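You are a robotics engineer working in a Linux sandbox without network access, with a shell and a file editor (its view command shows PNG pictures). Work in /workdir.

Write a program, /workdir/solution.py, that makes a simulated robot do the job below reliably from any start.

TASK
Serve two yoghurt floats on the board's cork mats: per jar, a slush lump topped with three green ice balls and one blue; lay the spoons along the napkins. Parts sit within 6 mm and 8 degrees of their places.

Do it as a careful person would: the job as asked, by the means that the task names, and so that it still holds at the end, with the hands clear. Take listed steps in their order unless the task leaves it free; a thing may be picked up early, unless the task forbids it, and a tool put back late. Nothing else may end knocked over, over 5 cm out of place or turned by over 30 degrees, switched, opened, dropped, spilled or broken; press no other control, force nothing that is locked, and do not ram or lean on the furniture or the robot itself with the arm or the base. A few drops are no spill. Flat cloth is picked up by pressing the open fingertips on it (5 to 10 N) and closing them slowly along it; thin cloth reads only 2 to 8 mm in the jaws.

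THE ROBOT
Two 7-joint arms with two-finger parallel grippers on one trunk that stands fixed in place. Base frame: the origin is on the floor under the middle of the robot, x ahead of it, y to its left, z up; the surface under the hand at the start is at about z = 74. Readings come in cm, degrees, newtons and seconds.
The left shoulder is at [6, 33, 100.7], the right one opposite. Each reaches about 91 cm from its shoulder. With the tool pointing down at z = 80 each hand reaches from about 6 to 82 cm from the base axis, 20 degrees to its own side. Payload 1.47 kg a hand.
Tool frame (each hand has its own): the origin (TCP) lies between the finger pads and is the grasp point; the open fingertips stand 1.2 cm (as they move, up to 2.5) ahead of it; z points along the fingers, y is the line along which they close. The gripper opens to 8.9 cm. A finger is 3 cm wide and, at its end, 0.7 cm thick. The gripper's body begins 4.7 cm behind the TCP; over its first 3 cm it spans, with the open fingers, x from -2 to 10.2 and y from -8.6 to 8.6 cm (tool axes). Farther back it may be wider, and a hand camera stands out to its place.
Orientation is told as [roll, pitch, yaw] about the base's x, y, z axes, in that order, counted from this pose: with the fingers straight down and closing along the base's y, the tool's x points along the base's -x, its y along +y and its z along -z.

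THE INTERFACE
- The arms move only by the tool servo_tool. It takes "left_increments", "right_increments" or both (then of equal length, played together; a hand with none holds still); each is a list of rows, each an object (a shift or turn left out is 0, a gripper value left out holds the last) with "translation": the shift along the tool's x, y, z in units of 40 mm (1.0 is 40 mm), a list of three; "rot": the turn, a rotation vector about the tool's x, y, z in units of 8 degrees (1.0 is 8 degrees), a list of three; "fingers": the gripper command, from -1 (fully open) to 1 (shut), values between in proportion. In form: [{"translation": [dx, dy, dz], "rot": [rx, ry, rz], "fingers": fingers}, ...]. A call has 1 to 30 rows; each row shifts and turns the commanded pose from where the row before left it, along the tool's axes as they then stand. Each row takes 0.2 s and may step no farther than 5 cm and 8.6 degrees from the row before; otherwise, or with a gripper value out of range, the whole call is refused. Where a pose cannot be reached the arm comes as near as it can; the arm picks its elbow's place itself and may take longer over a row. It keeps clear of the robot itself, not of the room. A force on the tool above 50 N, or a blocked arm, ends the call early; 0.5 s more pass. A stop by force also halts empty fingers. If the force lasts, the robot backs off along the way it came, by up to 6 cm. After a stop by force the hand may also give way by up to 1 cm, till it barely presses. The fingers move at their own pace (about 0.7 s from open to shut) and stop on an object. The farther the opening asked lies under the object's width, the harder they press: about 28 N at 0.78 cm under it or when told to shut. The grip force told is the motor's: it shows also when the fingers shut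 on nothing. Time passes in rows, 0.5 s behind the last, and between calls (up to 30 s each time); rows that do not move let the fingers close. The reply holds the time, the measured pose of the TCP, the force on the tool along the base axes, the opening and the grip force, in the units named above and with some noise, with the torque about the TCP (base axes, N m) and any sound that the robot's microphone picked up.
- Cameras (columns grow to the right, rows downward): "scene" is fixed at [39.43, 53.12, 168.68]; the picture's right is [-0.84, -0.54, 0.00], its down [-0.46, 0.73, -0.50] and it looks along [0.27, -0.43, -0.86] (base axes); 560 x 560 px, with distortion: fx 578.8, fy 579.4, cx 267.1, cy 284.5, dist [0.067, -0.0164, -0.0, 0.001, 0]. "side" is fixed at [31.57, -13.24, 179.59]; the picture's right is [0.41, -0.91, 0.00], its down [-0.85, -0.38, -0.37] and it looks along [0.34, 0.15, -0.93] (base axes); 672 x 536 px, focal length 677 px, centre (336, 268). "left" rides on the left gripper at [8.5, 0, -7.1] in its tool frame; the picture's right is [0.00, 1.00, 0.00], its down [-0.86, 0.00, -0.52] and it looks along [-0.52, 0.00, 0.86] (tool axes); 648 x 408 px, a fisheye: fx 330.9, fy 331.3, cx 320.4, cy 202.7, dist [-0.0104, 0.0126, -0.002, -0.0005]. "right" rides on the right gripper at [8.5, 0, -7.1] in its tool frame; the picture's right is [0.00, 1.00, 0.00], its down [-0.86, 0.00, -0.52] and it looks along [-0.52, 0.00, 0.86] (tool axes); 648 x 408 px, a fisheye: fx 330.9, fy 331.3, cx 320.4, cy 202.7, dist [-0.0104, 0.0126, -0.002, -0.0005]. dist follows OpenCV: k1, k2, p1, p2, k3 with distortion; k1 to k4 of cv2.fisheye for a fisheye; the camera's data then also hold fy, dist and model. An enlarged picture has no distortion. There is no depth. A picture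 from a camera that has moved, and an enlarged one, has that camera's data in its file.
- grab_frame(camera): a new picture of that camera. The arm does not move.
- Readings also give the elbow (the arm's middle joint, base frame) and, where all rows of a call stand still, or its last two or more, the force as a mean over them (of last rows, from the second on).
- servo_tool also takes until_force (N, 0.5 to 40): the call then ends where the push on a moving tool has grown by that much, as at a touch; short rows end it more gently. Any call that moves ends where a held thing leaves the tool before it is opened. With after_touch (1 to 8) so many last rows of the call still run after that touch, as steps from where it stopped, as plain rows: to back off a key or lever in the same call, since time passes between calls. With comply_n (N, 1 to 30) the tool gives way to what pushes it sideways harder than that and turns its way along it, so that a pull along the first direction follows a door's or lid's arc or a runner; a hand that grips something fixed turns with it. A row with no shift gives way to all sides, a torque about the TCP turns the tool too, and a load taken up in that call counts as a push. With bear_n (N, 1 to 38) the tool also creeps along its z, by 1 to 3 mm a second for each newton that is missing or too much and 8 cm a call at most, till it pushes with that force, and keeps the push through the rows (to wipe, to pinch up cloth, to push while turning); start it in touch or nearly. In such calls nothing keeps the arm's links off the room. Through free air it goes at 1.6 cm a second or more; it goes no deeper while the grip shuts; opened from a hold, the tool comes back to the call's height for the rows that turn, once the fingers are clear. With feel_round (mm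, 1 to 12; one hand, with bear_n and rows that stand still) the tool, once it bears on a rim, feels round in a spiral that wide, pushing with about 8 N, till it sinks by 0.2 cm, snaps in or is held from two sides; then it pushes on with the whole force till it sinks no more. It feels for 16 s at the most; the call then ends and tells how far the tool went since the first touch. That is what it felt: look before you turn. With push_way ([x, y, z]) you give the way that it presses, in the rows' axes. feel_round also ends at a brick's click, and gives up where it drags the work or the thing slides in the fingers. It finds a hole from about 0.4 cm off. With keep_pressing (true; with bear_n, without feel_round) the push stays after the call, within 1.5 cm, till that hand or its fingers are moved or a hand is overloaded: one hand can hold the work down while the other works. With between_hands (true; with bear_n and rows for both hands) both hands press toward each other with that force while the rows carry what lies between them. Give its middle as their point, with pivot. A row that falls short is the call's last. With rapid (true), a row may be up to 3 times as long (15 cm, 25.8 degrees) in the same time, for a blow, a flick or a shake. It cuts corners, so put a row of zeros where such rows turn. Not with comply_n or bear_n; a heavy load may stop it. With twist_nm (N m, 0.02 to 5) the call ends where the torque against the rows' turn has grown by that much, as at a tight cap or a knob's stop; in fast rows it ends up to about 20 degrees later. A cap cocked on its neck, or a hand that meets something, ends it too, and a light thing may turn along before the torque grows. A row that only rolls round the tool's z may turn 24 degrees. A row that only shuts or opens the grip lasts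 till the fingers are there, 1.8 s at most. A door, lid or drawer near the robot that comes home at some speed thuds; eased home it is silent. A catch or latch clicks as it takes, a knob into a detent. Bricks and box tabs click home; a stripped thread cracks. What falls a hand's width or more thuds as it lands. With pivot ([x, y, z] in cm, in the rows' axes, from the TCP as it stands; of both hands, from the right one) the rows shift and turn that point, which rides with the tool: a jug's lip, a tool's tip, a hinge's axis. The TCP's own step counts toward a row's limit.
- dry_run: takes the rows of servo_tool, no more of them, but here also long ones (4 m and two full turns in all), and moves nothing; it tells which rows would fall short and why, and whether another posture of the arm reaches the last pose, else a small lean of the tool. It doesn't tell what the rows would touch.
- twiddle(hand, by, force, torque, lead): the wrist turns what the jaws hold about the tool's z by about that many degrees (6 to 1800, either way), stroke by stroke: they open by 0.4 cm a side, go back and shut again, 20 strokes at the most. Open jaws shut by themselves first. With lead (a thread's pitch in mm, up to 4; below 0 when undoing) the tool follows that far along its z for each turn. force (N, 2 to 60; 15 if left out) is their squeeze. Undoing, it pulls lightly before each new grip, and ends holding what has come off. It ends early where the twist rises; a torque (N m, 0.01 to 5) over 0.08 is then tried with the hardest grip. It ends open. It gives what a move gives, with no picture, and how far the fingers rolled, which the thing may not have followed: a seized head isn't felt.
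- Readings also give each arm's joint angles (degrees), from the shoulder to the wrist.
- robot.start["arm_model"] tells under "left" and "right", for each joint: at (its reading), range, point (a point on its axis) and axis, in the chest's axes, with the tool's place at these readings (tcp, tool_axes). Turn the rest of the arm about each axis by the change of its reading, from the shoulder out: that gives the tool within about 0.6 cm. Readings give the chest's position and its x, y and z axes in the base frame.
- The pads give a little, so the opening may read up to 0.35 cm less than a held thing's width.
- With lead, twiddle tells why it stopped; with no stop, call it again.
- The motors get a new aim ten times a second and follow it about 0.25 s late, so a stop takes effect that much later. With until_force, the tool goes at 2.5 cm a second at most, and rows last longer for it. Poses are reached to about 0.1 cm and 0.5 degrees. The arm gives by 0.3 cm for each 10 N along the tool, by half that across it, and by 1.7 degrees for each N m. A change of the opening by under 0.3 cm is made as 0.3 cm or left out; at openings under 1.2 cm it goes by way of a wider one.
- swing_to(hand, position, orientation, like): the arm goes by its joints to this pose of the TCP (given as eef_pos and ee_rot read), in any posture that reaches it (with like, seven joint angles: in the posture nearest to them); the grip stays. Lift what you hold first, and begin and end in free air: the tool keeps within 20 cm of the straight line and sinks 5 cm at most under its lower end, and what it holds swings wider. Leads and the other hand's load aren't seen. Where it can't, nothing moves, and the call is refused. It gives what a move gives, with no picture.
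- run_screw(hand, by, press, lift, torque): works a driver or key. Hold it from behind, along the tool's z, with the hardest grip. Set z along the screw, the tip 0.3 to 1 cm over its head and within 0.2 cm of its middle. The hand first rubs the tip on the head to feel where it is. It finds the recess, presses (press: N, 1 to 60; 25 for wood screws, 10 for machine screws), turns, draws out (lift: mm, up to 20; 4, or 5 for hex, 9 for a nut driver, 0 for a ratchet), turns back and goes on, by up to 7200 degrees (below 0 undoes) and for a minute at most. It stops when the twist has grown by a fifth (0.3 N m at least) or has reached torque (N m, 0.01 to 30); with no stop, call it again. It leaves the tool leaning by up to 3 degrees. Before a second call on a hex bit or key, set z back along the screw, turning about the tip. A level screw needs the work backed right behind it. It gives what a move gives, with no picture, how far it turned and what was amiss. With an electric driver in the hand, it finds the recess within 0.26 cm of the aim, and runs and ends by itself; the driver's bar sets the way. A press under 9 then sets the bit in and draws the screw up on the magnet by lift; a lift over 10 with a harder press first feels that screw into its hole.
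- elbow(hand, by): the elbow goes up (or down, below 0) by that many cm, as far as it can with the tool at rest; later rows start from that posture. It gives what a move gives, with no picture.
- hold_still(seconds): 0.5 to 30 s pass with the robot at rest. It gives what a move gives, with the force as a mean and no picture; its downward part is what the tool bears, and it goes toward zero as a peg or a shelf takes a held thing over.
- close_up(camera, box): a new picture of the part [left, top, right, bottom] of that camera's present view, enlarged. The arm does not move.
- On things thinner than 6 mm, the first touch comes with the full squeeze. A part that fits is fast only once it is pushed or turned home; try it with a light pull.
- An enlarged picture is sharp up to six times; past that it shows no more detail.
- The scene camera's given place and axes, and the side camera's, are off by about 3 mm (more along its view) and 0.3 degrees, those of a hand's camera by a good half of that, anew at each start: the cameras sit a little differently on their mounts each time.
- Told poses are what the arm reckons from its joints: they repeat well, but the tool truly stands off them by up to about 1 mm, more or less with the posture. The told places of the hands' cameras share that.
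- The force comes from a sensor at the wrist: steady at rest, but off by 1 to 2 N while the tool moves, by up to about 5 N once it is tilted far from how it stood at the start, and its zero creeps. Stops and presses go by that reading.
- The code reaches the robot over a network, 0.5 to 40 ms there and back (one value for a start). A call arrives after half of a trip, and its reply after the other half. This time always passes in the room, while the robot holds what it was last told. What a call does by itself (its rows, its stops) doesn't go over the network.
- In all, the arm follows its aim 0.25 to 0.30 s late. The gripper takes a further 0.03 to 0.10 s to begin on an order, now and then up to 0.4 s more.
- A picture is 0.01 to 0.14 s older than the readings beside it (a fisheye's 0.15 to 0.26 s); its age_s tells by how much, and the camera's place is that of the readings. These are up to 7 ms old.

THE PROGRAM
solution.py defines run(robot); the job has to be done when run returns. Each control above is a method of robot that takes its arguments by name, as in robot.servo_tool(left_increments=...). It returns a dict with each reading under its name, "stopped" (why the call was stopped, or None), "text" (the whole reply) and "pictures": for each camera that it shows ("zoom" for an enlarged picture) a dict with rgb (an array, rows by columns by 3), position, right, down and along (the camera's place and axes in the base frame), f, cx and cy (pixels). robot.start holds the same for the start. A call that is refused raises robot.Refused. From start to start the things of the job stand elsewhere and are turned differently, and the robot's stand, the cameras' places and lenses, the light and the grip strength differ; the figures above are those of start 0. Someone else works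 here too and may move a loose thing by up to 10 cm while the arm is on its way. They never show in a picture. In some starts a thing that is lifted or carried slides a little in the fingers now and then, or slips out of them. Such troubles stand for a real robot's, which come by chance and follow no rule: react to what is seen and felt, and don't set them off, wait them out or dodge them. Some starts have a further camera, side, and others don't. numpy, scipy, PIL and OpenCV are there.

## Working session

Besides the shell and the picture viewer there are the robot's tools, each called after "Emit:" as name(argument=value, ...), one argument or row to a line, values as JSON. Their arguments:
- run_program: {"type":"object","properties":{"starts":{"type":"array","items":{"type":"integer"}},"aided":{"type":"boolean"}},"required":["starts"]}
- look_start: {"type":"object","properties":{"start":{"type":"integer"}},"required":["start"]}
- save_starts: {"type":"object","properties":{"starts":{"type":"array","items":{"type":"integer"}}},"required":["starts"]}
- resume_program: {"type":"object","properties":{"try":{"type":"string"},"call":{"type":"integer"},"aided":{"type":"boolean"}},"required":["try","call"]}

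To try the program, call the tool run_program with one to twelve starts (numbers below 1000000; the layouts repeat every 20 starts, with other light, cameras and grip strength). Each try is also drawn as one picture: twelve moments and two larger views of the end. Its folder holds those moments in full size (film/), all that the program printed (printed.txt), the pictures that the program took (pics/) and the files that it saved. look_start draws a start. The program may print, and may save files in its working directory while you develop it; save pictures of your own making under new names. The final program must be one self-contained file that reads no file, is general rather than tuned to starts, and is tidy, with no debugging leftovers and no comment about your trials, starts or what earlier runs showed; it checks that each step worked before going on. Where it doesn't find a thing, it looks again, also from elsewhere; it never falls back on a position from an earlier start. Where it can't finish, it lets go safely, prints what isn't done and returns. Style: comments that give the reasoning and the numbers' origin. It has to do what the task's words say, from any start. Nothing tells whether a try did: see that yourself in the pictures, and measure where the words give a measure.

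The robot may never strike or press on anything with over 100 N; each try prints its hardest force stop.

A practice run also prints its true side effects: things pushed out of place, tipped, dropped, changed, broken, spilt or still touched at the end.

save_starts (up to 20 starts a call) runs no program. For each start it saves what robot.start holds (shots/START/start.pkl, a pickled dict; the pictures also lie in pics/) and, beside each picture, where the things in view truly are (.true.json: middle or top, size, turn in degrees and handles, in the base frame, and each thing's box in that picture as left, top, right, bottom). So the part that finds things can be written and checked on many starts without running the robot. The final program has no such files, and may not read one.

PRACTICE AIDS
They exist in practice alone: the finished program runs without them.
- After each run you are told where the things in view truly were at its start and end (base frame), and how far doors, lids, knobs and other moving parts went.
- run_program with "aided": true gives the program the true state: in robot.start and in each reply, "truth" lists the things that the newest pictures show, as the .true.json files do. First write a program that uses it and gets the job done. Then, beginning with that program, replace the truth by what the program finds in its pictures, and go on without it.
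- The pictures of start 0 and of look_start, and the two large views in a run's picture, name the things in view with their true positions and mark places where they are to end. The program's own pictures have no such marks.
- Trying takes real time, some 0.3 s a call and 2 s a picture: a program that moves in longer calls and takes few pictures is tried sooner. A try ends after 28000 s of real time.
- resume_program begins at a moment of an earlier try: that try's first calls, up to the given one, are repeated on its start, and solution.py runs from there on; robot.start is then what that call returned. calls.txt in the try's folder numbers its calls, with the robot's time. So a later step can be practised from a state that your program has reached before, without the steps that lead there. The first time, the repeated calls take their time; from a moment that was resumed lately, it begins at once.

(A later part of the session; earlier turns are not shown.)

Emit:
run_program(
  starts=[5210,5211,5212,5213,5214,5215,5216,5217,5218,5219],
)

```text
start 5210: the program ran to its end; ended at 1019 s after 663 calls; force stops 0; side effects: none; picture: runs/094_start5210/film.png
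truly, at the start (base frame, cm): serving board middle [45.7, 7.6, 74.9], turned 162.0 degrees; glass jar middle [64.9, 31.0, 78.6], turned -108.0 degrees; slush lump middle [48.6, 40.3, 75.7], turned -89.0 degrees; float spoon middle [71.0, -20.9, 76.1], turned -108.0 degrees; green ice ball middle [77.7, -9.9, 75.2], turned -34.0 degrees; green ice ball middle [58.8, -7.6, 75.2], turned -159.0 degrees; green ice ball middle [50.6, -39.2, 75.2], turned 55.0 degrees; blue ice ball middle [69.2, -2.5, 75.2], turned 178.0 degrees; glass jar middle [72.3, 15.6, 78.6], turned 160.0 degrees; slush lump middle [48.7, 32.3, 75.7], turned -89.0 degrees; float spoon middle [69.4, -25.8, 76.1], turned -108.0 degrees; green ice ball middle [49.1, -7.8, 75.2], turned 8.0 degrees; green ice ball middle [72.5, -7.8, 75.2], turned -36.0 degrees; green ice ball middle [78.0, -32.6, 75.2], turned 129.0 degrees; blue ice ball middle [70.5, -14.0, 75.2], turned 167.0 degrees; ice ball mould middle [55.5, -24.0, 74.4], turned -90.0 degrees
truly, at the end (base frame, cm): serving board middle [45.7, 7.5, 74.9], turned 162.0 degrees; glass jar middle [56.1, 4.2, 79.8], turned -91.0 degrees; slush lump middle [56.2, 4.4, 79.9], turned -153.0 degrees; float spoon middle [48.5, 6.6, 76.2], turned 162.0 degrees; green ice ball middle [42.8, 9.8, 82.4], turned 3.0 degrees; green ice ball middle [57.8, 5.0, 82.4], turned -129.0 degrees; green ice ball middle [54.4, 3.2, 82.4], turned 106.0 degrees; blue ice ball middle [40.3, 10.4, 82.4], turned -167.0 degrees; glass jar middle [41.0, 9.1, 79.8], turned 145.0 degrees; slush lump middle [41.0, 9.1, 79.9], turned -119.0 degrees; float spoon middle [33.4, 11.6, 76.2], turned 162.0 degrees; green ice ball middle [56.8, 2.7, 82.4], turned 24.0 degrees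; green ice ball middle [41.9, 7.3, 82.4], turned -2.0 degrees; green ice ball middle [39.3, 8.1, 82.4], turned -176.0 degrees; blue ice ball middle [55.4, 5.7, 82.4], turned -178.0 degrees; slush dish middle [48.7, 36.3, 74.4], turned -89.0 degrees
Looking again: the jar is not where it was.
Both floats are served.

start 5211: the program ran to its end; ended at 1063 s after 699 calls; force stops 0; side effects: none; picture: runs/094_start5211/film.png
truly, at the start (base frame, cm): serving board middle [69.4, 17.4, 74.9], turned -84.0 degrees; glass jar middle [52.7, 23.5, 78.6], turned -166.0 degrees; slush lump middle [53.4, 51.0, 75.7], turned -59.0 degrees; float spoon middle [80.8, -5.4, 76.1], turned -75.0 degrees; green ice ball middle [69.1, -3.5, 75.2], turned 161.0 degrees; green ice ball middle [47.1, -22.6, 75.2], turned 86.0 degrees; green ice ball middle [41.4, -27.9, 75.2], turned -56.0 degrees; blue ice ball middle [36.3, -7.7, 75.2], turned 85.0 degrees; glass jar middle [78.3, 53.2, 78.6], turned 117.0 degrees; slush lump middle [57.5, 44.1, 75.7], turned -59.0 degrees; float spoon middle [82.1, -10.4, 76.1], turned -75.0 degrees; green ice ball middle [73.1, -25.3, 75.2], turned 169.0 degrees; green ice ball middle [47.8, 14.2, 75.2], turned 138.0 degrees; green ice ball middle [41.2, 7.6, 75.2], turned 51.0 degrees; blue ice ball middle [49.0, 8.7, 75.2], turned -100.0 degrees; ice ball mould middle [55.5, -14.0, 74.4], turned -90.0 degrees
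truly, at the end (base frame, cm): serving board middle [69.4, 17.4, 74.9], turned -84.0 degrees; glass jar middle [68.2, 28.2, 79.8], turned -151.0 degrees; slush lump middle [69.9, 12.4, 79.9], turned -94.0 degrees; float spoon middle [70.9, 4.5, 76.2], turned -84.0 degrees; green ice ball middle [71.3, 11.1, 82.4], turned 177.0 degrees; green ice ball middle [71.0, 13.6, 82.4], turned 64.0 degrees; green ice ball middle [66.8, 29.4, 82.4], turned 16.0 degrees; blue ice ball middle [68.9, 11.0, 82.4], turned 130.0 degrees; glass jar middle [69.9, 12.3, 79.8], turned 87.0 degrees; slush lump middle [68.4, 28.4, 79.9], turned -48.0 degrees; float spoon middle [69.1, 20.3, 76.2], turned -85.0 degrees; green ice ball middle [68.6, 13.3, 82.4], turned -154.0 degrees; green ice ball middle [69.6, 27.1, 82.4], turned 165.0 degrees; green ice ball middle [69.5, 29.7, 82.4], turned 83.0 degrees; blue ice ball middle [67.2, 26.9, 82.4], turned -69.0 degrees; slush dish middle [55.4, 47.6, 74.4], turned -59.0 degrees
Both floats are served.

start 5212: the program ran to its end; ended at 1035 s after 683 calls; force stops 0; side effects: none; picture: runs/094_start5212/film.png
truly, at the start (base frame, cm): serving board middle [57.4, 9.2, 74.9], turned -89.0 degrees; glass jar middle [69.5, 44.5, 78.6], turned 18.0 degrees; slush lump middle [51.1, 41.1, 75.7], turned -77.0 degrees; float spoon middle [74.1, -17.9, 76.1], turned -100.0 degrees; green ice ball middle [50.3, -38.1, 75.2], turned 30.0 degrees; green ice ball middle [45.1, 2.3, 75.2], turned -161.0 degrees; green ice ball middle [35.6, -13.9, 75.2], turned -80.0 degrees; blue ice ball middle [46.5, -8.1, 75.2], turned 145.0 degrees; glass jar middle [76.6, 8.5, 78.6], turned 176.0 degrees; slush lump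 middle [52.9, 33.3, 75.7], turned -77.0 degrees; float spoon middle [73.2, -23.1, 76.1], turned -100.0 degrees; green ice ball middle [69.3, 4.1, 75.2], turned 179.0 degrees; green ice ball middle [38.6, 9.1, 75.2], turned -172.0 degrees; green ice ball middle [74.9, -7.1, 75.2], turned 71.0 degrees; blue ice ball middle [41.9, -20.0, 75.2], turned 99.0 degrees; slush dish middle [52.0, 37.2, 74.4], turned -77.0 degrees
truly, at the end (base frame, cm): serving board middle [57.4, 9.2, 74.9], turned -89.0 degrees; glass jar middle [57.1, 20.2, 79.8], turned -12.0 degrees; slush lump middle [57.4, 4.0, 79.9], turned -121.0 degrees; float spoon middle [57.5, 12.2, 76.2], turned -89.0 degrees; green ice ball middle [59.0, 5.4, 82.4], turned 59.0 degrees; green ice ball middle [55.8, 21.4, 82.4], turned -132.0 degrees; green ice ball middle [58.5, 21.6, 82.4], turned -38.0 degrees; blue ice ball middle [56.4, 3.0, 82.4], turned 160.0 degrees; glass jar middle [57.5, 4.0, 79.8], turned 161.0 degrees; slush lump middle [57.1, 20.2, 79.9], turned -52.0 degrees; float spoon middle [57.9, -3.8, 76.2], turned -89.0 degrees; green ice ball middle [58.9, 2.8, 82.4], turned 151.0 degrees; green ice ball middle [58.6, 19.0, 82.4], turned -163.0 degrees; green ice ball middle [56.2, 5.4, 82.4], turned 94.0 degrees; blue ice ball middle [56.1, 19.0, 82.4], turned 144.0 degrees; slush dish middle [52.0, 37.2, 74.4], turned -77.0 degrees
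Both floats are served.

start 5213: the program ran to its end; ended at 1043 s after 718 calls; force stops 0; side effects: none; picture: runs/094_start5213/film.png
truly, at the start (base frame, cm): serving board middle [62.4, 3.9, 74.9], turned -84.0 degrees; glass jar middle [76.4, 41.9, 78.6], turned 97.0 degrees; slush lump middle [44.4, 35.1, 75.7], turned -76.0 degrees; float spoon middle [71.1, -21.4, 76.1], turned -90.0 degrees; green ice ball middle [77.7, 10.8, 75.2], turned -175.0 degrees; green ice ball middle [46.6, 9.1, 75.2], turned 91.0 degrees; green ice ball middle [66.1, -32.6, 75.2], turned -20.0 degrees; blue ice ball middle [76.4, -8.0, 75.2], turned -89.0 degrees; glass jar middle [69.7, 27.4, 78.6], turned 7.0 degrees; slush lump middle [46.4, 27.3, 75.7], turned -76.0 degrees; float spoon middle [71.1, -26.6, 76.1], turned -90.0 degrees; green ice ball middle [44.4, -3.2, 75.2], turned 63.0 degrees; green ice ball middle [75.0, -16.0, 75.2], turned 109.0 degrees; green ice ball middle [77.5, 0.8, 75.2], turned 55.0 degrees; blue ice ball middle [84.5, -25.3, 75.2], turned -120.0 degrees; slush dish middle [45.4, 31.2, 74.4], turned -76.0 degrees
truly, at the end (base frame, cm): serving board middle [62.4, 3.9, 74.9], turned -84.0 degrees; glass jar middle [63.0, -1.0, 79.8], turned 67.0 degrees; slush lump middle [62.9, -1.0, 79.9], turned -119.0 degrees; float spoon middle [63.9, -9.0, 76.2], turned -84.0 degrees; green ice ball middle [59.9, 15.9, 82.4], turned -178.0 degrees; green ice ball middle [62.5, 16.4, 82.4], turned 107.0 degrees; green ice ball middle [64.0, 0.3, 82.4], turned 10.0 degrees; blue ice ball middle [60.4, 13.6, 82.4], turned -59.0 degrees; glass jar middle [61.4, 14.9, 79.8], turned -8.0 degrees; slush lump middle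 [61.3, 14.9, 79.9], turned -59.0 degrees; float spoon middle [62.3, 6.9, 76.2], turned -84.0 degrees; green ice ball middle [62.8, 13.8, 82.4], turned 93.0 degrees; green ice ball middle [64.3, -2.1, 82.4], turned 96.0 degrees; green ice ball middle [61.6, 0.0, 82.4], turned 62.0 degrees; blue ice ball middle [61.9, -2.5, 82.4], turned -88.0 degrees; slush dish middle [45.4, 31.2, 74.4], turned -76.0 degrees
Both floats are served.

start 5214: the program ran to its end; ended at 946 s after 660 calls; force stops 0; side effects: none; picture: runs/094_start5214/film.png
truly, at the start (base frame, cm): serving board middle [56.5, 8.9, 74.9], turned 0.0 degrees; glass jar middle [72.3, 36.0, 78.6], turned -90.0 degrees; slush lump middle [58.6, 30.6, 75.7], turned -82.0 degrees; float spoon middle [77.5, -26.5, 76.1], turned -77.0 degrees; green ice ball middle [63.7, -9.4, 75.2], turned -178.0 degrees; green ice ball middle [37.0, -38.3, 75.2], turned 30.0 degrees; green ice ball middle [76.3, -20.1, 75.2], turned 32.0 degrees; blue ice ball middle [38.2, -32.8, 75.2], turned 59.0 degrees; glass jar middle [78.6, 23.4, 78.6], turned 50.0 degrees; slush lump middle [59.8, 22.7, 75.7], turned -82.0 degrees; float spoon middle [78.7, -31.5, 76.1], turned -77.0 degrees; green ice ball middle [80.2, -8.7, 75.2], turned -130.0 degrees; green ice ball middle [69.8, -42.5, 75.2], turned -46.0 degrees; green ice ball middle [52.6, -40.0, 75.2], turned -51.0 degrees; blue ice ball middle [78.8, -3.7, 75.2], turned 67.0 degrees; slush dish middle [59.2, 26.6, 74.4], turned -82.0 degrees
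truly, at the end (base frame, cm): serving board middle [56.5, 8.9, 74.9], turned 0.0 degrees; glass jar middle [45.5, 8.9, 79.8], turned -120.0 degrees; slush lump middle [61.3, 8.9, 79.9], turned -92.0 degrees; float spoon middle [69.5, 9.1, 76.2], turned 1.0 degrees; green ice ball middle [46.5, 10.1, 82.4], turned -152.0 degrees; green ice ball middle [60.1, 10.2, 82.4], turned 89.0 degrees; green ice ball middle [62.7, 10.4, 82.4], turned 38.0 degrees; blue ice ball middle [46.6, 7.7, 82.4], turned 74.0 degrees; glass jar middle [61.6, 8.9, 79.8], turned 20.0 degrees; slush lump middle [45.4, 8.9, 79.9], turned -86.0 degrees; float spoon middle [53.4, 8.9, 76.2], turned 1.0 degrees; green ice ball middle [60.1, 7.5, 82.4], turned -87.0 degrees; green ice ball middle [44.1, 10.3, 82.4], turned 14.0 degrees; green ice ball middle [44.3, 7.7, 82.4], turned -20.0 degrees; blue ice ball middle [62.8, 7.7, 82.4], turned 83.0 degrees; ice ball mould middle [60.5, -29.0, 74.4], turned -90.0 degrees
Both floats are served.

start 5215: the program ran to its end; ended at 1196 s after 769 calls; force stops 0; side effects: none; picture: runs/094_start5215/film.png
truly, at the start (base frame, cm): serving board middle [49.3, 8.9, 74.9], turned 0.0 degrees; glass jar middle [75.4, 11.9, 78.6], turned -124.0 degrees; slush lump middle [49.7, 34.0, 75.7], turned -92.0 degrees; float spoon middle [74.4, -25.3, 76.1], turned -84.0 degrees; green ice ball middle [43.9, -34.7, 75.2], turned -177.0 degrees; green ice ball middle [61.6, -3.0, 75.2], turned -167.0 degrees; green ice ball middle [57.3, -15.8, 75.2], turned -176.0 degrees; blue ice ball middle [39.8, -18.6, 75.2], turned -88.0 degrees; glass jar middle [76.6, -11.9, 78.6], turned 58.0 degrees; slush lump middle [49.5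, 26.0, 75.7], turned -92.0 degrees; float spoon middle [75.0, -30.4, 76.1], turned -84.0 degrees; green ice ball middle [50.3, -9.2, 75.2], turned -11.0 degrees; green ice ball middle [62.8, -12.8, 75.2], turned -153.0 degrees; green ice ball middle [47.6, -41.5, 75.2], turned -50.0 degrees; blue ice ball middle [67.5, -13.1, 75.2], turned 12.0 degrees; slush dish middle [49.6, 30.0, 74.4], turned -92.0 degrees
truly, at the end (base frame, cm): serving board middle [49.3, 8.9, 74.9], turned 0.0 degrees; glass jar middle [38.4, 8.9, 79.8], turned -135.0 degrees; slush lump middle [54.3, 9.0, 79.9], turned -117.0 degrees; float spoon middle [62.4, 8.8, 76.2], turned 0.0 degrees; green ice ball middle [37.1, 7.8, 82.4], turned -125.0 degrees; green ice ball middle [39.6, 10.2, 82.4], turned -168.0 degrees; green ice ball middle [53.2, 7.7, 82.4], turned -124.0 degrees; blue ice ball middle [55.7, 7.7, 82.4], turned -59.0 degrees; glass jar middle [54.4, 8.9, 79.8], turned 88.0 degrees; slush lump middle [38.3, 9.1, 79.9], turned -82.0 degrees; float spoon middle [46.4, 9.0, 76.2], turned 0.0 degrees; green ice ball middle [37.0, 10.3, 82.4], turned 19.0 degrees; green ice ball middle [55.7, 10.2, 82.4], turned -127.0 degrees; green ice ball middle [53.0, 10.2, 82.4], turned 9.0 degrees; blue ice ball middle [39.5, 7.8, 82.4], turned 42.0 degrees; slush dish middle [49.6, 30.0, 74.4], turned -92.0 degrees
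Looking again: the lump is not where it was.
Looking again: the spoon is not in the fingers.
Both floats are served.

start 5216: the program ran to its end; ended at 1232 s after 791 calls; force stops 0; side effects: none; picture: runs/094_start5216/film.png
truly, at the start (base frame, cm): serving board middle [68.3, 15.8, 74.9], turned 99.0 degrees; glass jar middle [44.8, 20.2, 78.6], turned 125.0 degrees; slush lump middle [56.4, 50.4, 75.7], turned -101.0 degrees; float spoon middle [75.3, -12.2, 76.1], turned -99.0 degrees; green ice ball middle [81.6, 7.4, 75.2], turned 65.0 degrees; green ice ball middle [41.7, -17.7, 75.2], turned 72.0 degrees; green ice ball middle [84.3, -6.8, 75.2], turned -112.0 degrees; blue ice ball middle [49.8, 1.8, 75.2], turned -23.0 degrees; glass jar middle [76.1, 42.6, 78.6], turned 10.0 degrees; slush lump middle [55.0, 42.5, 75.7], turned -101.0 degrees; float spoon middle [74.5, -17.4, 76.1], turned -99.0 degrees; green ice ball middle [51.6, -17.8, 75.2], turned 46.0 degrees; green ice ball middle [51.5, -24.5, 75.2], turned -35.0 degrees; green ice ball middle [69.9, -28.0, 75.2], turned -143.0 degrees; blue ice ball middle [78.1, -4.5, 75.2], turned 21.0 degrees; ice ball mould middle [60.5, -14.0, 74.4], turned -90.0 degrees
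truly, at the end (base frame, cm): serving board middle [68.3, 15.8, 74.9], turned 99.0 degrees; glass jar middle [70.2, 4.8, 79.8], turned 110.0 degrees; slush lump middle [70.1, 5.0, 79.9], turned -158.0 degrees; float spoon middle [66.0, 28.5, 76.2], turned 100.0 degrees; green ice ball middle [69.0, 19.7, 82.4], turned 110.0 degrees; green ice ball middle [69.0, 3.3, 82.4], turned 96.0 degrees; green ice ball middle [66.2, 21.6, 82.4], turned -84.0 degrees; blue ice ball middle [71.1, 6.1, 82.4], turned -7.0 degrees; glass jar middle [67.5, 20.7, 79.8], turned -20.0 degrees; slush lump middle [67.5, 20.7, 79.9], turned -134.0 degrees; float spoon middle [68.7, 12.8, 76.2], turned 99.0 degrees; green ice ball middle [68.8, 5.8, 82.4], turned 35.0 degrees; green ice ball middle [66.3, 19.1, 82.4], turned -1.0 degrees; green ice ball middle [71.7, 3.6, 82.4], turned -116.0 degrees; blue ice ball middle [68.6, 22.2, 82.4], turned 1.0 degrees; slush dish middle [55.7, 46.5, 74.4], turned -101.0 degrees
Both floats are served.

start 5217: the program ran to its end; ended at 977 s after 645 calls; force stops 0; side effects: none; picture: runs/094_start5217/film.png
truly, at the start (base frame, cm): serving board middle [64.3, -7.0, 74.9], turned 5.0 degrees; glass jar middle [83.3, 30.5, 78.6], turned 162.0 degrees; slush lump middle [47.5, 26.6, 75.7], turned -51.0 degrees; float spoon middle [71.2, -31.0, 76.1], turned -110.0 degrees; green ice ball middle [77.1, -43.6, 75.2], turned -101.0 degrees; green ice ball middle [62.1, -45.6, 75.2], turned -14.0 degrees; green ice ball middle [53.1, -35.2, 75.7], turned -86.0 degrees; blue ice ball middle [78.9, -22.0, 75.2], turned -140.0 degrees; glass jar middle [76.1, 11.4, 78.6], turned 36.0 degrees; slush lump middle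 [52.6, 20.4, 75.7], turned -51.0 degrees; float spoon middle [69.4, -35.9, 76.1], turned -110.0 degrees; green ice ball middle [39.4, -35.2, 75.2], turned 41.0 degrees; green ice ball middle [66.8, -20.7, 75.2], turned -18.0 degrees; green ice ball middle [35.9, -45.2, 75.2], turned 19.0 degrees; blue ice ball middle [33.9, -27.9, 75.2], turned 107.0 degrees; slush dish middle [50.0, 23.5, 74.4], turned -51.0 degrees
truly, at the end (base frame, cm): serving board middle [64.3, -7.0, 74.9], turned 5.0 degrees; glass jar middle [69.3, -6.5, 79.8], turned 133.0 degrees; slush lump middle [69.2, -6.5, 79.9], turned 22.0 degrees; float spoon middle [61.4, -7.1, 76.2], turned 5.0 degrees; green ice ball middle [70.4, -5.2, 82.4], turned -67.0 degrees; green ice ball middle [67.9, -5.3, 82.4], turned 50.0 degrees; green ice ball middle [68.2, -7.9, 82.4], turned -69.0 degrees; blue ice ball middle [70.7, -7.6, 82.4], turned -139.0 degrees; glass jar middle [53.3, -8.2, 79.8], turned 6.0 degrees; slush lump middle [53.2, -8.1, 79.9], turned -84.0 degrees; float spoon middle [77.4, -5.5, 76.2], turned 5.0 degrees; green ice ball middle [54.5, -6.6, 82.4], turned 69.0 degrees; green ice ball middle [51.8, -7.0, 82.4], turned -4.0 degrees; green ice ball middle [52.0, -9.6, 82.4], turned 72.0 degrees; blue ice ball middle [54.5, -9.2, 82.4], turned 122.0 degrees; ice ball mould middle [55.6, -33.1, 74.4], turned -90.0 degrees
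Both floats are served.

start 5218: the program ran to its end; ended at 1082 s after 708 calls; force stops 0; side effects: none; picture: runs/094_start5218/film.png
truly, at the start (base frame, cm): serving board middle [57.0, 5.5, 74.9], turned -87.0 degrees; glass jar middle [71.5, 3.5, 78.6], turned -80.0 degrees; slush lump middle [41.4, 31.4, 75.7], turned -100.0 degrees; float spoon middle [71.3, -19.8, 76.1], turned -88.0 degrees; green ice ball middle [43.4, -2.7, 75.2], turned -40.0 degrees; green ice ball middle [72.1, -32.9, 75.2], turned -99.0 degrees; green ice ball middle [66.6, -34.8, 75.2], turned -61.0 degrees; blue ice ball middle [32.8, -21.2, 75.2], turned 44.0 degrees; glass jar middle [62.9, 34.2, 78.6], turned -17.0 degrees; slush lump middle [40.0, 23.5, 75.7], turned -100.0 degrees; float spoon middle [71.5, -25.0, 76.1], turned -88.0 degrees; green ice ball middle [47.5, -38.8, 75.2], turned -39.0 degrees; green ice ball middle [72.9, -4.7, 75.2], turned -137.0 degrees; green ice ball middle [68.0, -6.1, 75.2], turned -91.0 degrees; blue ice ball middle [34.4, -9.1, 75.2], turned 145.0 degrees; ice ball mould middle [55.5, -24.0, 74.4], turned -90.0 degrees
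truly, at the end (base frame, cm): serving board middle [57.0, 5.5, 74.9], turned -87.0 degrees; glass jar middle [57.2, 0.5, 79.8], turned -96.0 degrees; slush lump middle [57.2, 0.5, 79.9], turned -128.0 degrees; float spoon middle [57.7, -7.4, 76.2], turned -87.0 degrees; green ice ball middle [57.5, 17.8, 82.4], turned -10.0 degrees; green ice ball middle [57.7, 15.4, 82.4], turned -56.0 degrees; green ice ball middle [55.1, 17.7, 82.4], turned -16.0 degrees; blue ice ball middle [55.3, 15.3, 82.4], turned 89.0 degrees; glass jar middle [56.5, 16.5, 79.8], turned -33.0 degrees; slush lump middle [56.4, 16.6, 79.9], turned -61.0 degrees; float spoon middle [56.8, 8.6, 76.2], turned -87.0 degrees; green ice ball middle [58.3, 1.8, 82.4], turned 5.0 degrees; green ice ball middle [55.9, 1.8, 82.4], turned -137.0 degrees; green ice ball middle [58.8, -0.6, 82.4], turned -67.0 degrees; blue ice ball middle [56.3, -0.6, 82.4], turned 130.0 degrees; slush dish middle [40.7, 27.4, 74.4], turned -100.0 degrees
Looking again: the jar is not where it was.
Both floats are served.

start 5219: the program ran to its end; ended at 1005 s after 672 calls; force stops 0; side effects: none; picture: runs/094_start5219/film.png
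truly, at the start (base frame, cm): serving board middle [41.1, -2.3, 74.9], turned -169.0 degrees; glass jar middle [66.2, 17.9, 78.6], turned -3.0 degrees; slush lump middle [57.1, 36.9, 75.7], turned -80.0 degrees; float spoon middle [71.1, -29.7, 76.1], turned -99.0 degrees; green ice ball middle [34.7, -35.7, 75.2], turned 11.0 degrees; green ice ball middle [76.1, -41.5, 75.2], turned 136.0 degrees; green ice ball middle [67.5, -10.8, 75.2], turned -176.0 degrees; blue ice ball middle [36.7, -22.7, 75.2], turned -46.0 degrees; glass jar middle [71.3, -2.8, 78.6], turned 92.0 degrees; slush lump middle [58.4, 29.0, 75.7], turned -80.0 degrees; float spoon middle [70.3, -34.8, 76.1], turned -99.0 degrees; green ice ball middle [60.0, -43.7, 75.2], turned 134.0 degrees; green ice ball middle [38.2, -16.7, 75.2], turned -1.0 degrees; green ice ball middle [66.4, -42.4, 75.2], turned 51.0 degrees; blue ice ball middle [45.9, -34.8, 75.2], turned 29.0 degrees; slush dish middle [57.7, 33.0, 74.4], turned -80.0 degrees
truly, at the end (base frame, cm): serving board middle [41.1, -2.3, 74.9], turned -169.0 degrees; glass jar middle [51.9, -0.3, 79.8], turned -17.0 degrees; slush lump middle [36.1, -3.2, 79.9], turned -126.0 degrees; float spoon middle [28.2, -4.9, 76.2], turned -169.0 degrees; green ice ball middle [37.4, -1.7, 82.4], turned 40.0 degrees; green ice ball middle [35.3, -5.1, 82.4], turned -137.0 degrees; green ice ball middle [53.0, 1.2, 82.4], turned -160.0 degrees; blue ice ball middle [50.6, 0.8, 82.4], turned -16.0 degrees; glass jar middle [36.2, -3.4, 79.8], turned 106.0 degrees; slush lump middle [51.8, -0.2, 79.9], turned -92.0 degrees; float spoon middle [44.1, -1.9, 76.2], turned -169.0 degrees; green ice ball middle [50.9, -1.9, 82.4], turned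 179.0 degrees; green ice ball middle [53.6, -1.3, 82.4], turned 1.0 degrees; green ice ball middle [37.9, -4.5, 82.4], turned 109.0 degrees; blue ice ball middle [34.8, -2.5, 82.4], turned 75.0 degrees; slush dish middle [57.7, 33.0, 74.4], turned -80.0 degrees
Both floats are served.
```

```bash
cd /workdir; cat dev/chk.py; cat dev/lumpsheet.py; python3 dev/chk.py <<'EOF'
5210|45.7 7.5 162|56.1 4.2 41.0 9.1|56.2 4.4 41.0 9.1|48.5 6.6 162 33.4 11.6 162|42.8 9.8 57.8 5.0 54.4 3.2 56.8 2.7 41.9 7.3 39.3 8.1|40.3 10.4 55.4 5.7
5211|69.4 17.4 -84|68.2 28.2 69.9 12.3|69.9 12.4 68.4 28.4|70.9 4.5 -84 69.1 20.3 -85|71.3 11.1 71.0 13.6 66.8 29.4 68.6 13.3 69.6 27.1 69.5 29.7|68.9 11.0 67.2 26.9
5212|57.4 9.2 -89|57.1 20.2 57.5 4.0|57.4 4.0 57.1 20.2|57.5 12.2 -89 57.9 -3.8 -89|59.0 5.4 55.8 21.4 58.5 21.6 58.9 2.8 58.6 19.0 56.2 5.4|56.4 3.0 56.1 19.0
5213|62.4 3.9 -84|63.0 -1.0 61.4 14.9|62.9 -1.0 61.3 14.9|63.9 -9.0 -84 62.3 6.9 -84|59.9 15.9 62.5 16.4 64.0 0.3 62.8 13.8 64.3 -2.1 61.6 0.0|60.4 13.6 61.9 -2.5
5214|56.5 8.9 0|45.5 8.9 61.6 8.9|61.3 8.9 45.4 8.9|69.5 9.1 1 53.4 8.9 1|46.5 10.1 60.1 10.2 62.7 10.4 60.1 7.5 44.1 10.3 44.3 7.7|46.6 7.7 62.8 7.7
5215|49.3 8.9 0|38.4 8.9 54.4 8.9|54.3 9.0 38.3 9.1|62.4 8.8 0 46.4 9.0 0|37.1 7.8 39.6 10.2 53.2 7.7 37.0 10.3 55.7 10.2 53.0 10.2|55.7 7.7 39.5 7.8
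5216|68.3 15.8 99|70.2 4.8 67.5 20.7|70.1 5.0 67.5 20.7|66.0 28.5 100 68.7 12.8 99|69.0 19.7 69.0 3.3 66.2 21.6 68.8 5.8 66.3 19.1 71.7 3.6|71.1 6.1 68.6 22.2
5217|64.3 -7.0 5|69.3 -6.5 53.3 -8.2|69.2 -6.5 53.2 -8.1|61.4 -7.1 5 77.4 -5.5 5|70.4 -5.2 67.9 -5.3 68.2 -7.9 54.5 -6.6 51.8 -7.0 52.0 -9.6|70.7 -7.6 54.5 -9.2
5218|57.0 5.5 -87|57.2 0.5 56.5 16.5|57.2 0.5 56.4 16.6|57.7 -7.4 -87 56.8 8.6 -87|57.5 17.8 57.7 15.4 55.1 17.7 58.3 1.8 55.9 1.8 58.8 -0.6|55.3 15.3 56.3 -0.6
5219|41.1 -2.3 -169|51.9 -0.3 36.2 -3.4|36.1 -3.2 51.8 -0.2|28.2 -4.9 -169 44.1 -1.9 -169|37.4 -1.7 35.3 -5.1 53.0 1.2 50.9 -1.9 53.6 -1.3 37.9 -4.5|50.6 0.8 34.8 -2.5
EOF
cd dev; python3 lumpsheet.py <<'EOF'
094_start5210 56.1 4.2 41.0 9.1
094_start5211 68.2 28.2 69.9 12.3
094_start5212 57.1 20.2 57.5 4.0
094_start5213 63.0 -1.0 61.4 14.9
094_start5214 45.5 8.9 61.6 8.9
094_start5215 38.4 8.9 54.4 8.9
094_start5216 70.2 4.8 67.5 20.7
094_start5217 69.3 -6.5 53.3 -8.2
094_start5218 57.2 0.5 56.5 16.5
094_start5219 51.9 -0.3 36.2 -3.4
EOF
ls -la /tmp/a.png
```

```text
"""chk.py < lines: start | bx by yaw | jars | lumps | spoons(x y yaw) | greens | blues  (end positions as told)"""
import sys,numpy as np
from scipy.optimize import linear_sum_assignment as L
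for ln in sys.stdin:
    if not ln.strip(): continue
    s,b,*parts=[np.array(p.split(),float) for p in ln.split('|')]
    c,sn=np.cos(np.radians(b[2])),np.sin(np.radians(b[2]))
    own=lambda p:(p-b[:2])@np.array([[c,-sn],[sn,c]])
    M=(-11,5);k=1.22
    goals=[[(u,0) for u in M]]*2+[[(-3,.1),(13,.1)],[(u+a*k,e*k) for u in M for a,e in((-1,1),(1,1),(-1,-1))],[(u+k,-k) for u in M]]
    out=[];worst=0
    for n,p,g in zip('JLSGB',parts,goals):
        p=p.reshape(len(g),-1);d=np.linalg.norm(own(p[:,:2])[:,None]-np.array(g),axis=2);i,j=L(d)
        out.append(f"{n}{d[i,j].max():.2f}"+(f"/{np.abs((p[:,2]-b[2]+180)%360-180).max():.0f}" if n=='S' else ''));worst=max(worst,d[i,j].max())
    print(int(s[0]),'ok ' if worst<.6 else 'BAD',*out)
"""lumpsheet.py < lines 'RUN x y x y': the last picture of each jar before its first ball"""
from d2 import *
SZ=200;R=3.6;ims=[]
for ln in sys.stdin:
    run,*xy=ln.split()
    fs=sorted(glob.glob(f'/workdir/runs/{run}/pics/*.png'),key=lambda f:int(os.path.basename(f).split('_')[0]))
    for p in np.array(xy,float).reshape(-1,2):
        p=np.r_[p,80.6];best=None
        for f in fs[4:]:
            j=json.load(open(f[:-4]+'.json'))
            if np.hypot(*(np.array(j['position'])-p)[:2])>1.0 or j['position'][2]>105: continue
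            pic=load(f);v=S.View(pic,np.zeros(6),8.8)
            g=np.stack(np.broadcast_arrays(p[0]+np.linspace(R,-R,SZ)[:,None],p[1]+np.linspace(R,-R,SZ),p[2]),-1)
            im=cv2.remap(np.asarray(pic['rgb'])[...,::-1].copy(),v.project(g),None,cv2.INTER_CUBIC)
            c=cv2.GaussianBlur(im,(0,0),3).astype(float)+8;m=np.hypot(*(np.indices((SZ,SZ))-SZ/2))<SZ*.38
            gr=(2*np.log(c[...,1])-np.log(c[...,0])-np.log(c[...,2]))[m]
            if np.percentile(gr,95)-np.percentile(gr,30)>.17:
                if best is not None: break
                continue
            best=im;k=os.path.basename(f).split('_')[0]
        if best is None: best=np.zeros((SZ,SZ,3),np.uint8);k='-'
        best=np.clip((best.astype(float)-np.median(best))*2.2+140,0,255).astype(np.uint8)
        cv2.putText(best,run[-4:]+':'+k,(3,14),0,.5,(0,0,255),1);ims.append(best)
N=6
while len(ims)%N: ims.append(ims[0]*0)
cv2.imwrite('/tmp/a.png',np.vstack([np.hstack(ims[i:i+N]) for i in range(0,len(ims),N)]))
5210 ok  J0.12 L0.30 S0.20/0 G0.32 B0.23
5211 ok  J0.15 L0.16 S0.13/1 G0.24 B0.11
5212 ok  J0.20 L0.22 S0.17/0 G0.32 B0.12
5213 ok  J0.16 L0.08 S0.11/0 G0.27 B0.26
5214 ok  J0.10 L0.20 S0.14/1 G0.28 B0.12
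5215 ok  J0.10 L0.20 S0.22/0 G0.20 B0.18
5216 ok  J0.22 L0.10 S0.21/1 G0.43 B0.24
5217 ok  J0.24 L0.20 S0.31/0 G0.40 B0.21
5218 ok  J0.08 L0.12 S0.17/0 G0.26 B0.26
5219 ok  J0.15 L0.11 S0.16/0 G0.42 B0.21
-rw-r--r-- 1 agent agent 1184538 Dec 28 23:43 /tmp/a.png
```

View /workdir/runs/094_start5215/film.png

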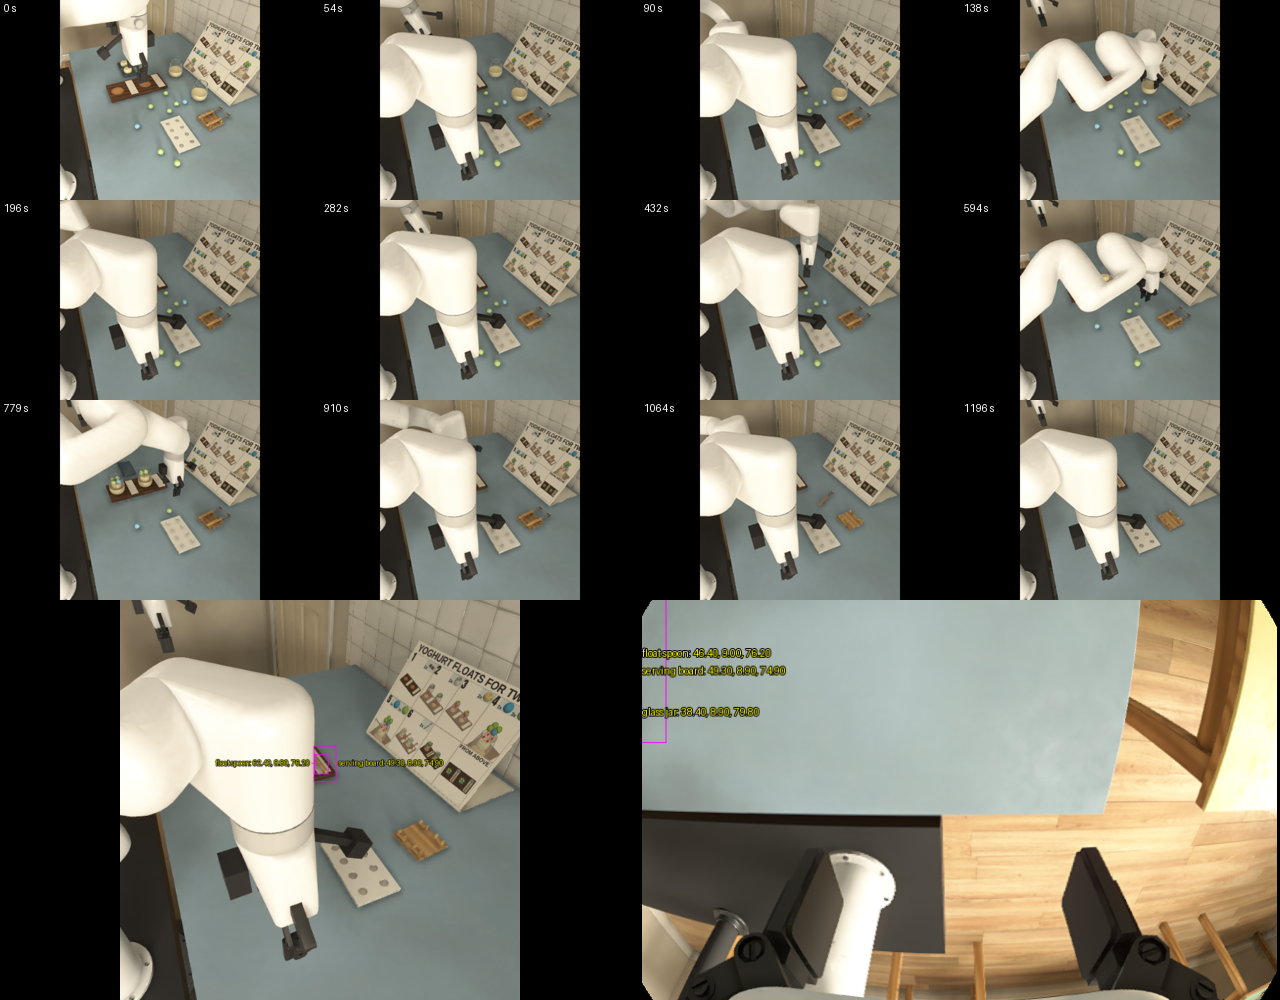

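View /tmp/a.png

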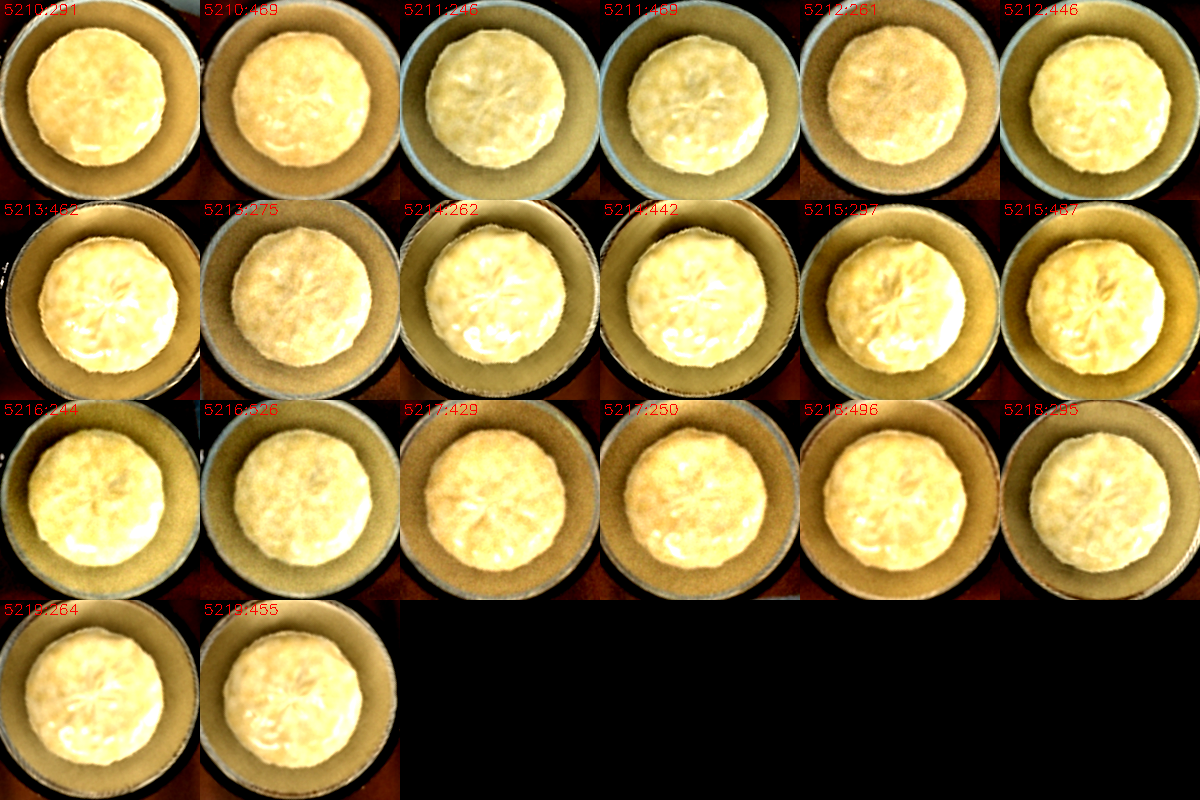

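```bash
cd /workdir; for d in runs/093_start* runs/094_start*; do echo "$d: $(tr '\n' '|' < $d/printed.txt)"; done; grep -il "thud" runs/093_start*/calls.txt runs/094_start*/calls.txt; cmp solution.py dev/solution_092.py && echo same; grep -n "open(\|pickle\|truth\|imwrite\|\.save" solution.py; sed -n 1,50p solution.py
```

```text
runs/093_start5200: Both floats are served.|
runs/093_start5201: Both floats are served.|
runs/093_start5202: Both floats are served.|
runs/093_start5203: Both floats are served.|
runs/093_start5204: Looking again: the jar is not in the fingers.|Both floats are served.|
runs/093_start5205: Both floats are served.|
runs/093_start5206: Both floats are served.|
runs/093_start5207: Both floats are served.|
runs/093_start5208: Both floats are served.|
runs/093_start5209: Both floats are served.|
runs/094_start5210: Looking again: the jar is not where it was.|Both floats are served.|
runs/094_start5211: Both floats are served.|
runs/094_start5212: Both floats are served.|
runs/094_start5213: Both floats are served.|
runs/094_start5214: Both floats are served.|
runs/094_start5215: Looking again: the lump is not where it was.|Looking again: the spoon is not in the fingers.|Both floats are served.|
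runs/094_start5216: Both floats are served.|
runs/094_start5217: Both floats are served.|
runs/094_start5218: Looking again: the jar is not where it was.|Both floats are served.|
runs/094_start5219: Both floats are served.|
same
"""Serve two yoghurt floats as the instruction card on the table shows them.

Order: jars onto the cork mats, a slush lump into each, four ice balls onto each lump, spoons
onto the napkins.  Everything is found with the two hand cameras.  Lengths are in cm, angles in
degrees, forces in N; a place is [x, y, z, yaw] of a thing's middle in the base frame.
"""
import contextlib
import itertools
from dataclasses import dataclass

import cv2
import numpy as np
from scipy import ndimage, optimize
from scipy.spatial.transform import Rotation

# ---------------------------------------------------------------------------------------------
# The things, with their sizes as measured in rectified pictures.

TABLE = 74.0                  # height of the table top
UP = np.array([0.0, 0.0, 1.0])
HEADINGS = np.arange(0.0, 360.0, 15.0)
BALLS = ("green", "blue")
KINDS = ("jar", "lump", *BALLS, "spoon")
RADIUS = {"jar": 4.05, "lump": 2.48, "green": 1.2, "blue": 1.2, "spoon": 7.1}
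HALF = {"jar": 4.6, "lump": 1.3, "green": 1.2, "blue": 1.2, "spoon": 0.5}    # half the height
RIM, MOUTH = 3.2, 3.08        # radius of a jar's rim: its middle and its inside
YOGHURT = 3.9                 # radius of the yoghurt's surface
LUMP_EDGES = (0.35, 0.9)      # radii of a lump's edges, round its flat underside and its top
ON_EDGE = RADIUS["lump"] - HALF["lump"]   # a lump's middle is this much higher on its edge
LUMP_IN_JAR = 0.1             # a lump's middle rests this far above its jar's middle
# A spoon's own axes: u across it, v toward its bowl.  Boxes are (u0, u1, v0, v1).
HANDLE = (-0.52, 0.52, -7.1, 1.65)
BOWL = (-1.25, 1.25, 3.5, 6.9)
BOWL_MIDDLE = np.array([0.0, (BOWL[2] + BOWL[3]) / 2, 0.0])
BOWL_RADII = np.array([BOWL[1], (BOWL[3] - BOWL[2]) / 2, 0.0])
MID_HANDLE = (HANDLE[2] + HANDLE[3]) / 2
GRIPS = MID_HANDLE + np.array([-2.6, -1.3, 0.0, 1.3, 2.6])    # the v at which it may be held
# The spoons' rest has their axes; its place is the top of its foot.  A handle lies in two forks.
REST = (-4.5, 4.5, -4.3, 4.3)
FORKS = [(u - 1.2, u + 1.2, v - 0.5, v + 0.5) for u in (-2.6, 2.6) for v in (-3.5, 3.05)]
REST_TOP, SADDLE, FORK_TOP = TABLE + 0.8, TABLE + 1.6, TABLE + 2.2
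LOW_TOP = TABLE + 0.9         # the top of the dish and of the mould
# The board's own axes: u along it toward the napkin at its end, v across; its place is its top.
BOARD = (-16.0, 16.0, -7.0, 7.0)
BOARD_TOP = TABLE + 1.7
MATS, MAT_RADIUS, MAT_DEPTH = (-11.0, 5.0), 3.45, 0.5
NAPKINS = [(u - 2.0, u + 2.0, -6.4, 6.4) for u in (-3.0, 13.0)]
# The card's plan view shows the balls in a square round the jar's axis, blue toward +u and -v.
# Given are each ball's direction from the axis, and where it waits till the last one is in.
TOPPING = (("green", 135.0, 135.0), ("green", 45.0, 51.0), ("green", 225.0, 219.0),
```

```bash
cd /workdir; ls runs/094_start5216; head -c 1500 runs/094_start5216/calls.txt; echo; for d in runs/093_start* runs/094_start*; do echo "$d $(wc -l < $d/calls.txt) $(grep -ci 'stopp\|left the\|slip\|sound' $d/calls.txt)"; done; cut -d' ' -f2- runs/094_start5216/calls.txt | sed 's/[0-9.-]\+/N/g' | cut -c1-110 | sort | uniq -c | sort -rn | head -30
```

```text
calls.txt
film
film.png
pics
printed.txt
solution.py
1 0.8 s servo_tool
2 1.9 s servo_tool
3 2.7 s servo_tool
4 3.8 s servo_tool
5 9.6 s servo_tool
6 11.5 s swing_to
7 17.6 s servo_tool
8 18.6 s hold_still
9 18.7 s grab_frame
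10 19.7 s hold_still
11 19.7 s grab_frame
12 22.3 s servo_tool
13 23.3 s hold_still
14 23.4 s grab_frame
15 24.4 s hold_still
16 24.4 s grab_frame
17 26.8 s servo_tool
18 27.8 s hold_still
19 27.9 s grab_frame
20 31.0 s servo_tool
21 32.0 s hold_still
22 32.0 s grab_frame
23 35.4 s servo_tool
24 36.4 s hold_still
25 36.5 s grab_frame
26 39.6 s servo_tool
27 40.6 s hold_still
28 40.6 s grab_frame
29 56.3 s servo_tool
30 60.1 s servo_tool
31 61.1 s hold_still
32 61.1 s grab_frame
33 62.4 s servo_tool
34 65.3 s servo_tool
35 66.4 s hold_still
36 66.4 s grab_frame
37 68.4 s servo_tool
38 69.4 s hold_still
39 69.4 s grab_frame
40 70.6 s servo_tool
41 75.3 s servo_tool
42 76.7 s servo_tool
43 77.7 s hold_still
44 78.8 s servo_tool
45 79.8 s servo_tool
46 80.7 s servo_tool
47 81.7 s servo_tool
48 82.6 s servo_tool
49 83.6 s servo_tool
50 84.5 s servo_tool
51 85.5 s servo_tool
52 86.4 s servo_tool
53 87.3 s servo_tool
54 88.3 s servo_tool
55 89.2 s servo_tool
56 90.2 s servo_tool
57 91.2 s hold_still
58 91.2 s grab_frame
59 92.4 s servo_tool
60 93.5 s hold_still
61 96.3 s servo_tool
62 97.6 s servo_tool
63 99.7 s servo_tool
64 101.1 s servo_tool
65 103.1 s servo_tool
66 104.1 s hold_still
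67 104.1 s grab_frame
68 105.4 s servo_tool
69 107.8 s servo_tool
70 108.8 s hold_still
71 108.8 s grab_frame
72 110.1 s servo_
runs/093_start5200 676 0
runs/093_start5201 619 0
runs/093_start5202 665 0
runs/093_start5203 658 0
runs/093_start5204 688 0
runs/093_start5205 696 0
runs/093_start5206 664 0
runs/093_start5207 680 0
runs/093_start5208 661 0
runs/093_start5209 657 0
runs/094_start5210 663 0
runs/094_start5211 699 0
runs/094_start5212 683 0
runs/094_start5213 718 0
runs/094_start5214 660 0
runs/094_start5215 769 0
runs/094_start5216 791 0
runs/094_start5217 645 0
runs/094_start5218 708 0
runs/094_start5219 672 0
    500 N s servo_tool
    190 N s hold_still
     98 N s grab_frame
      3 N s swing_to
```

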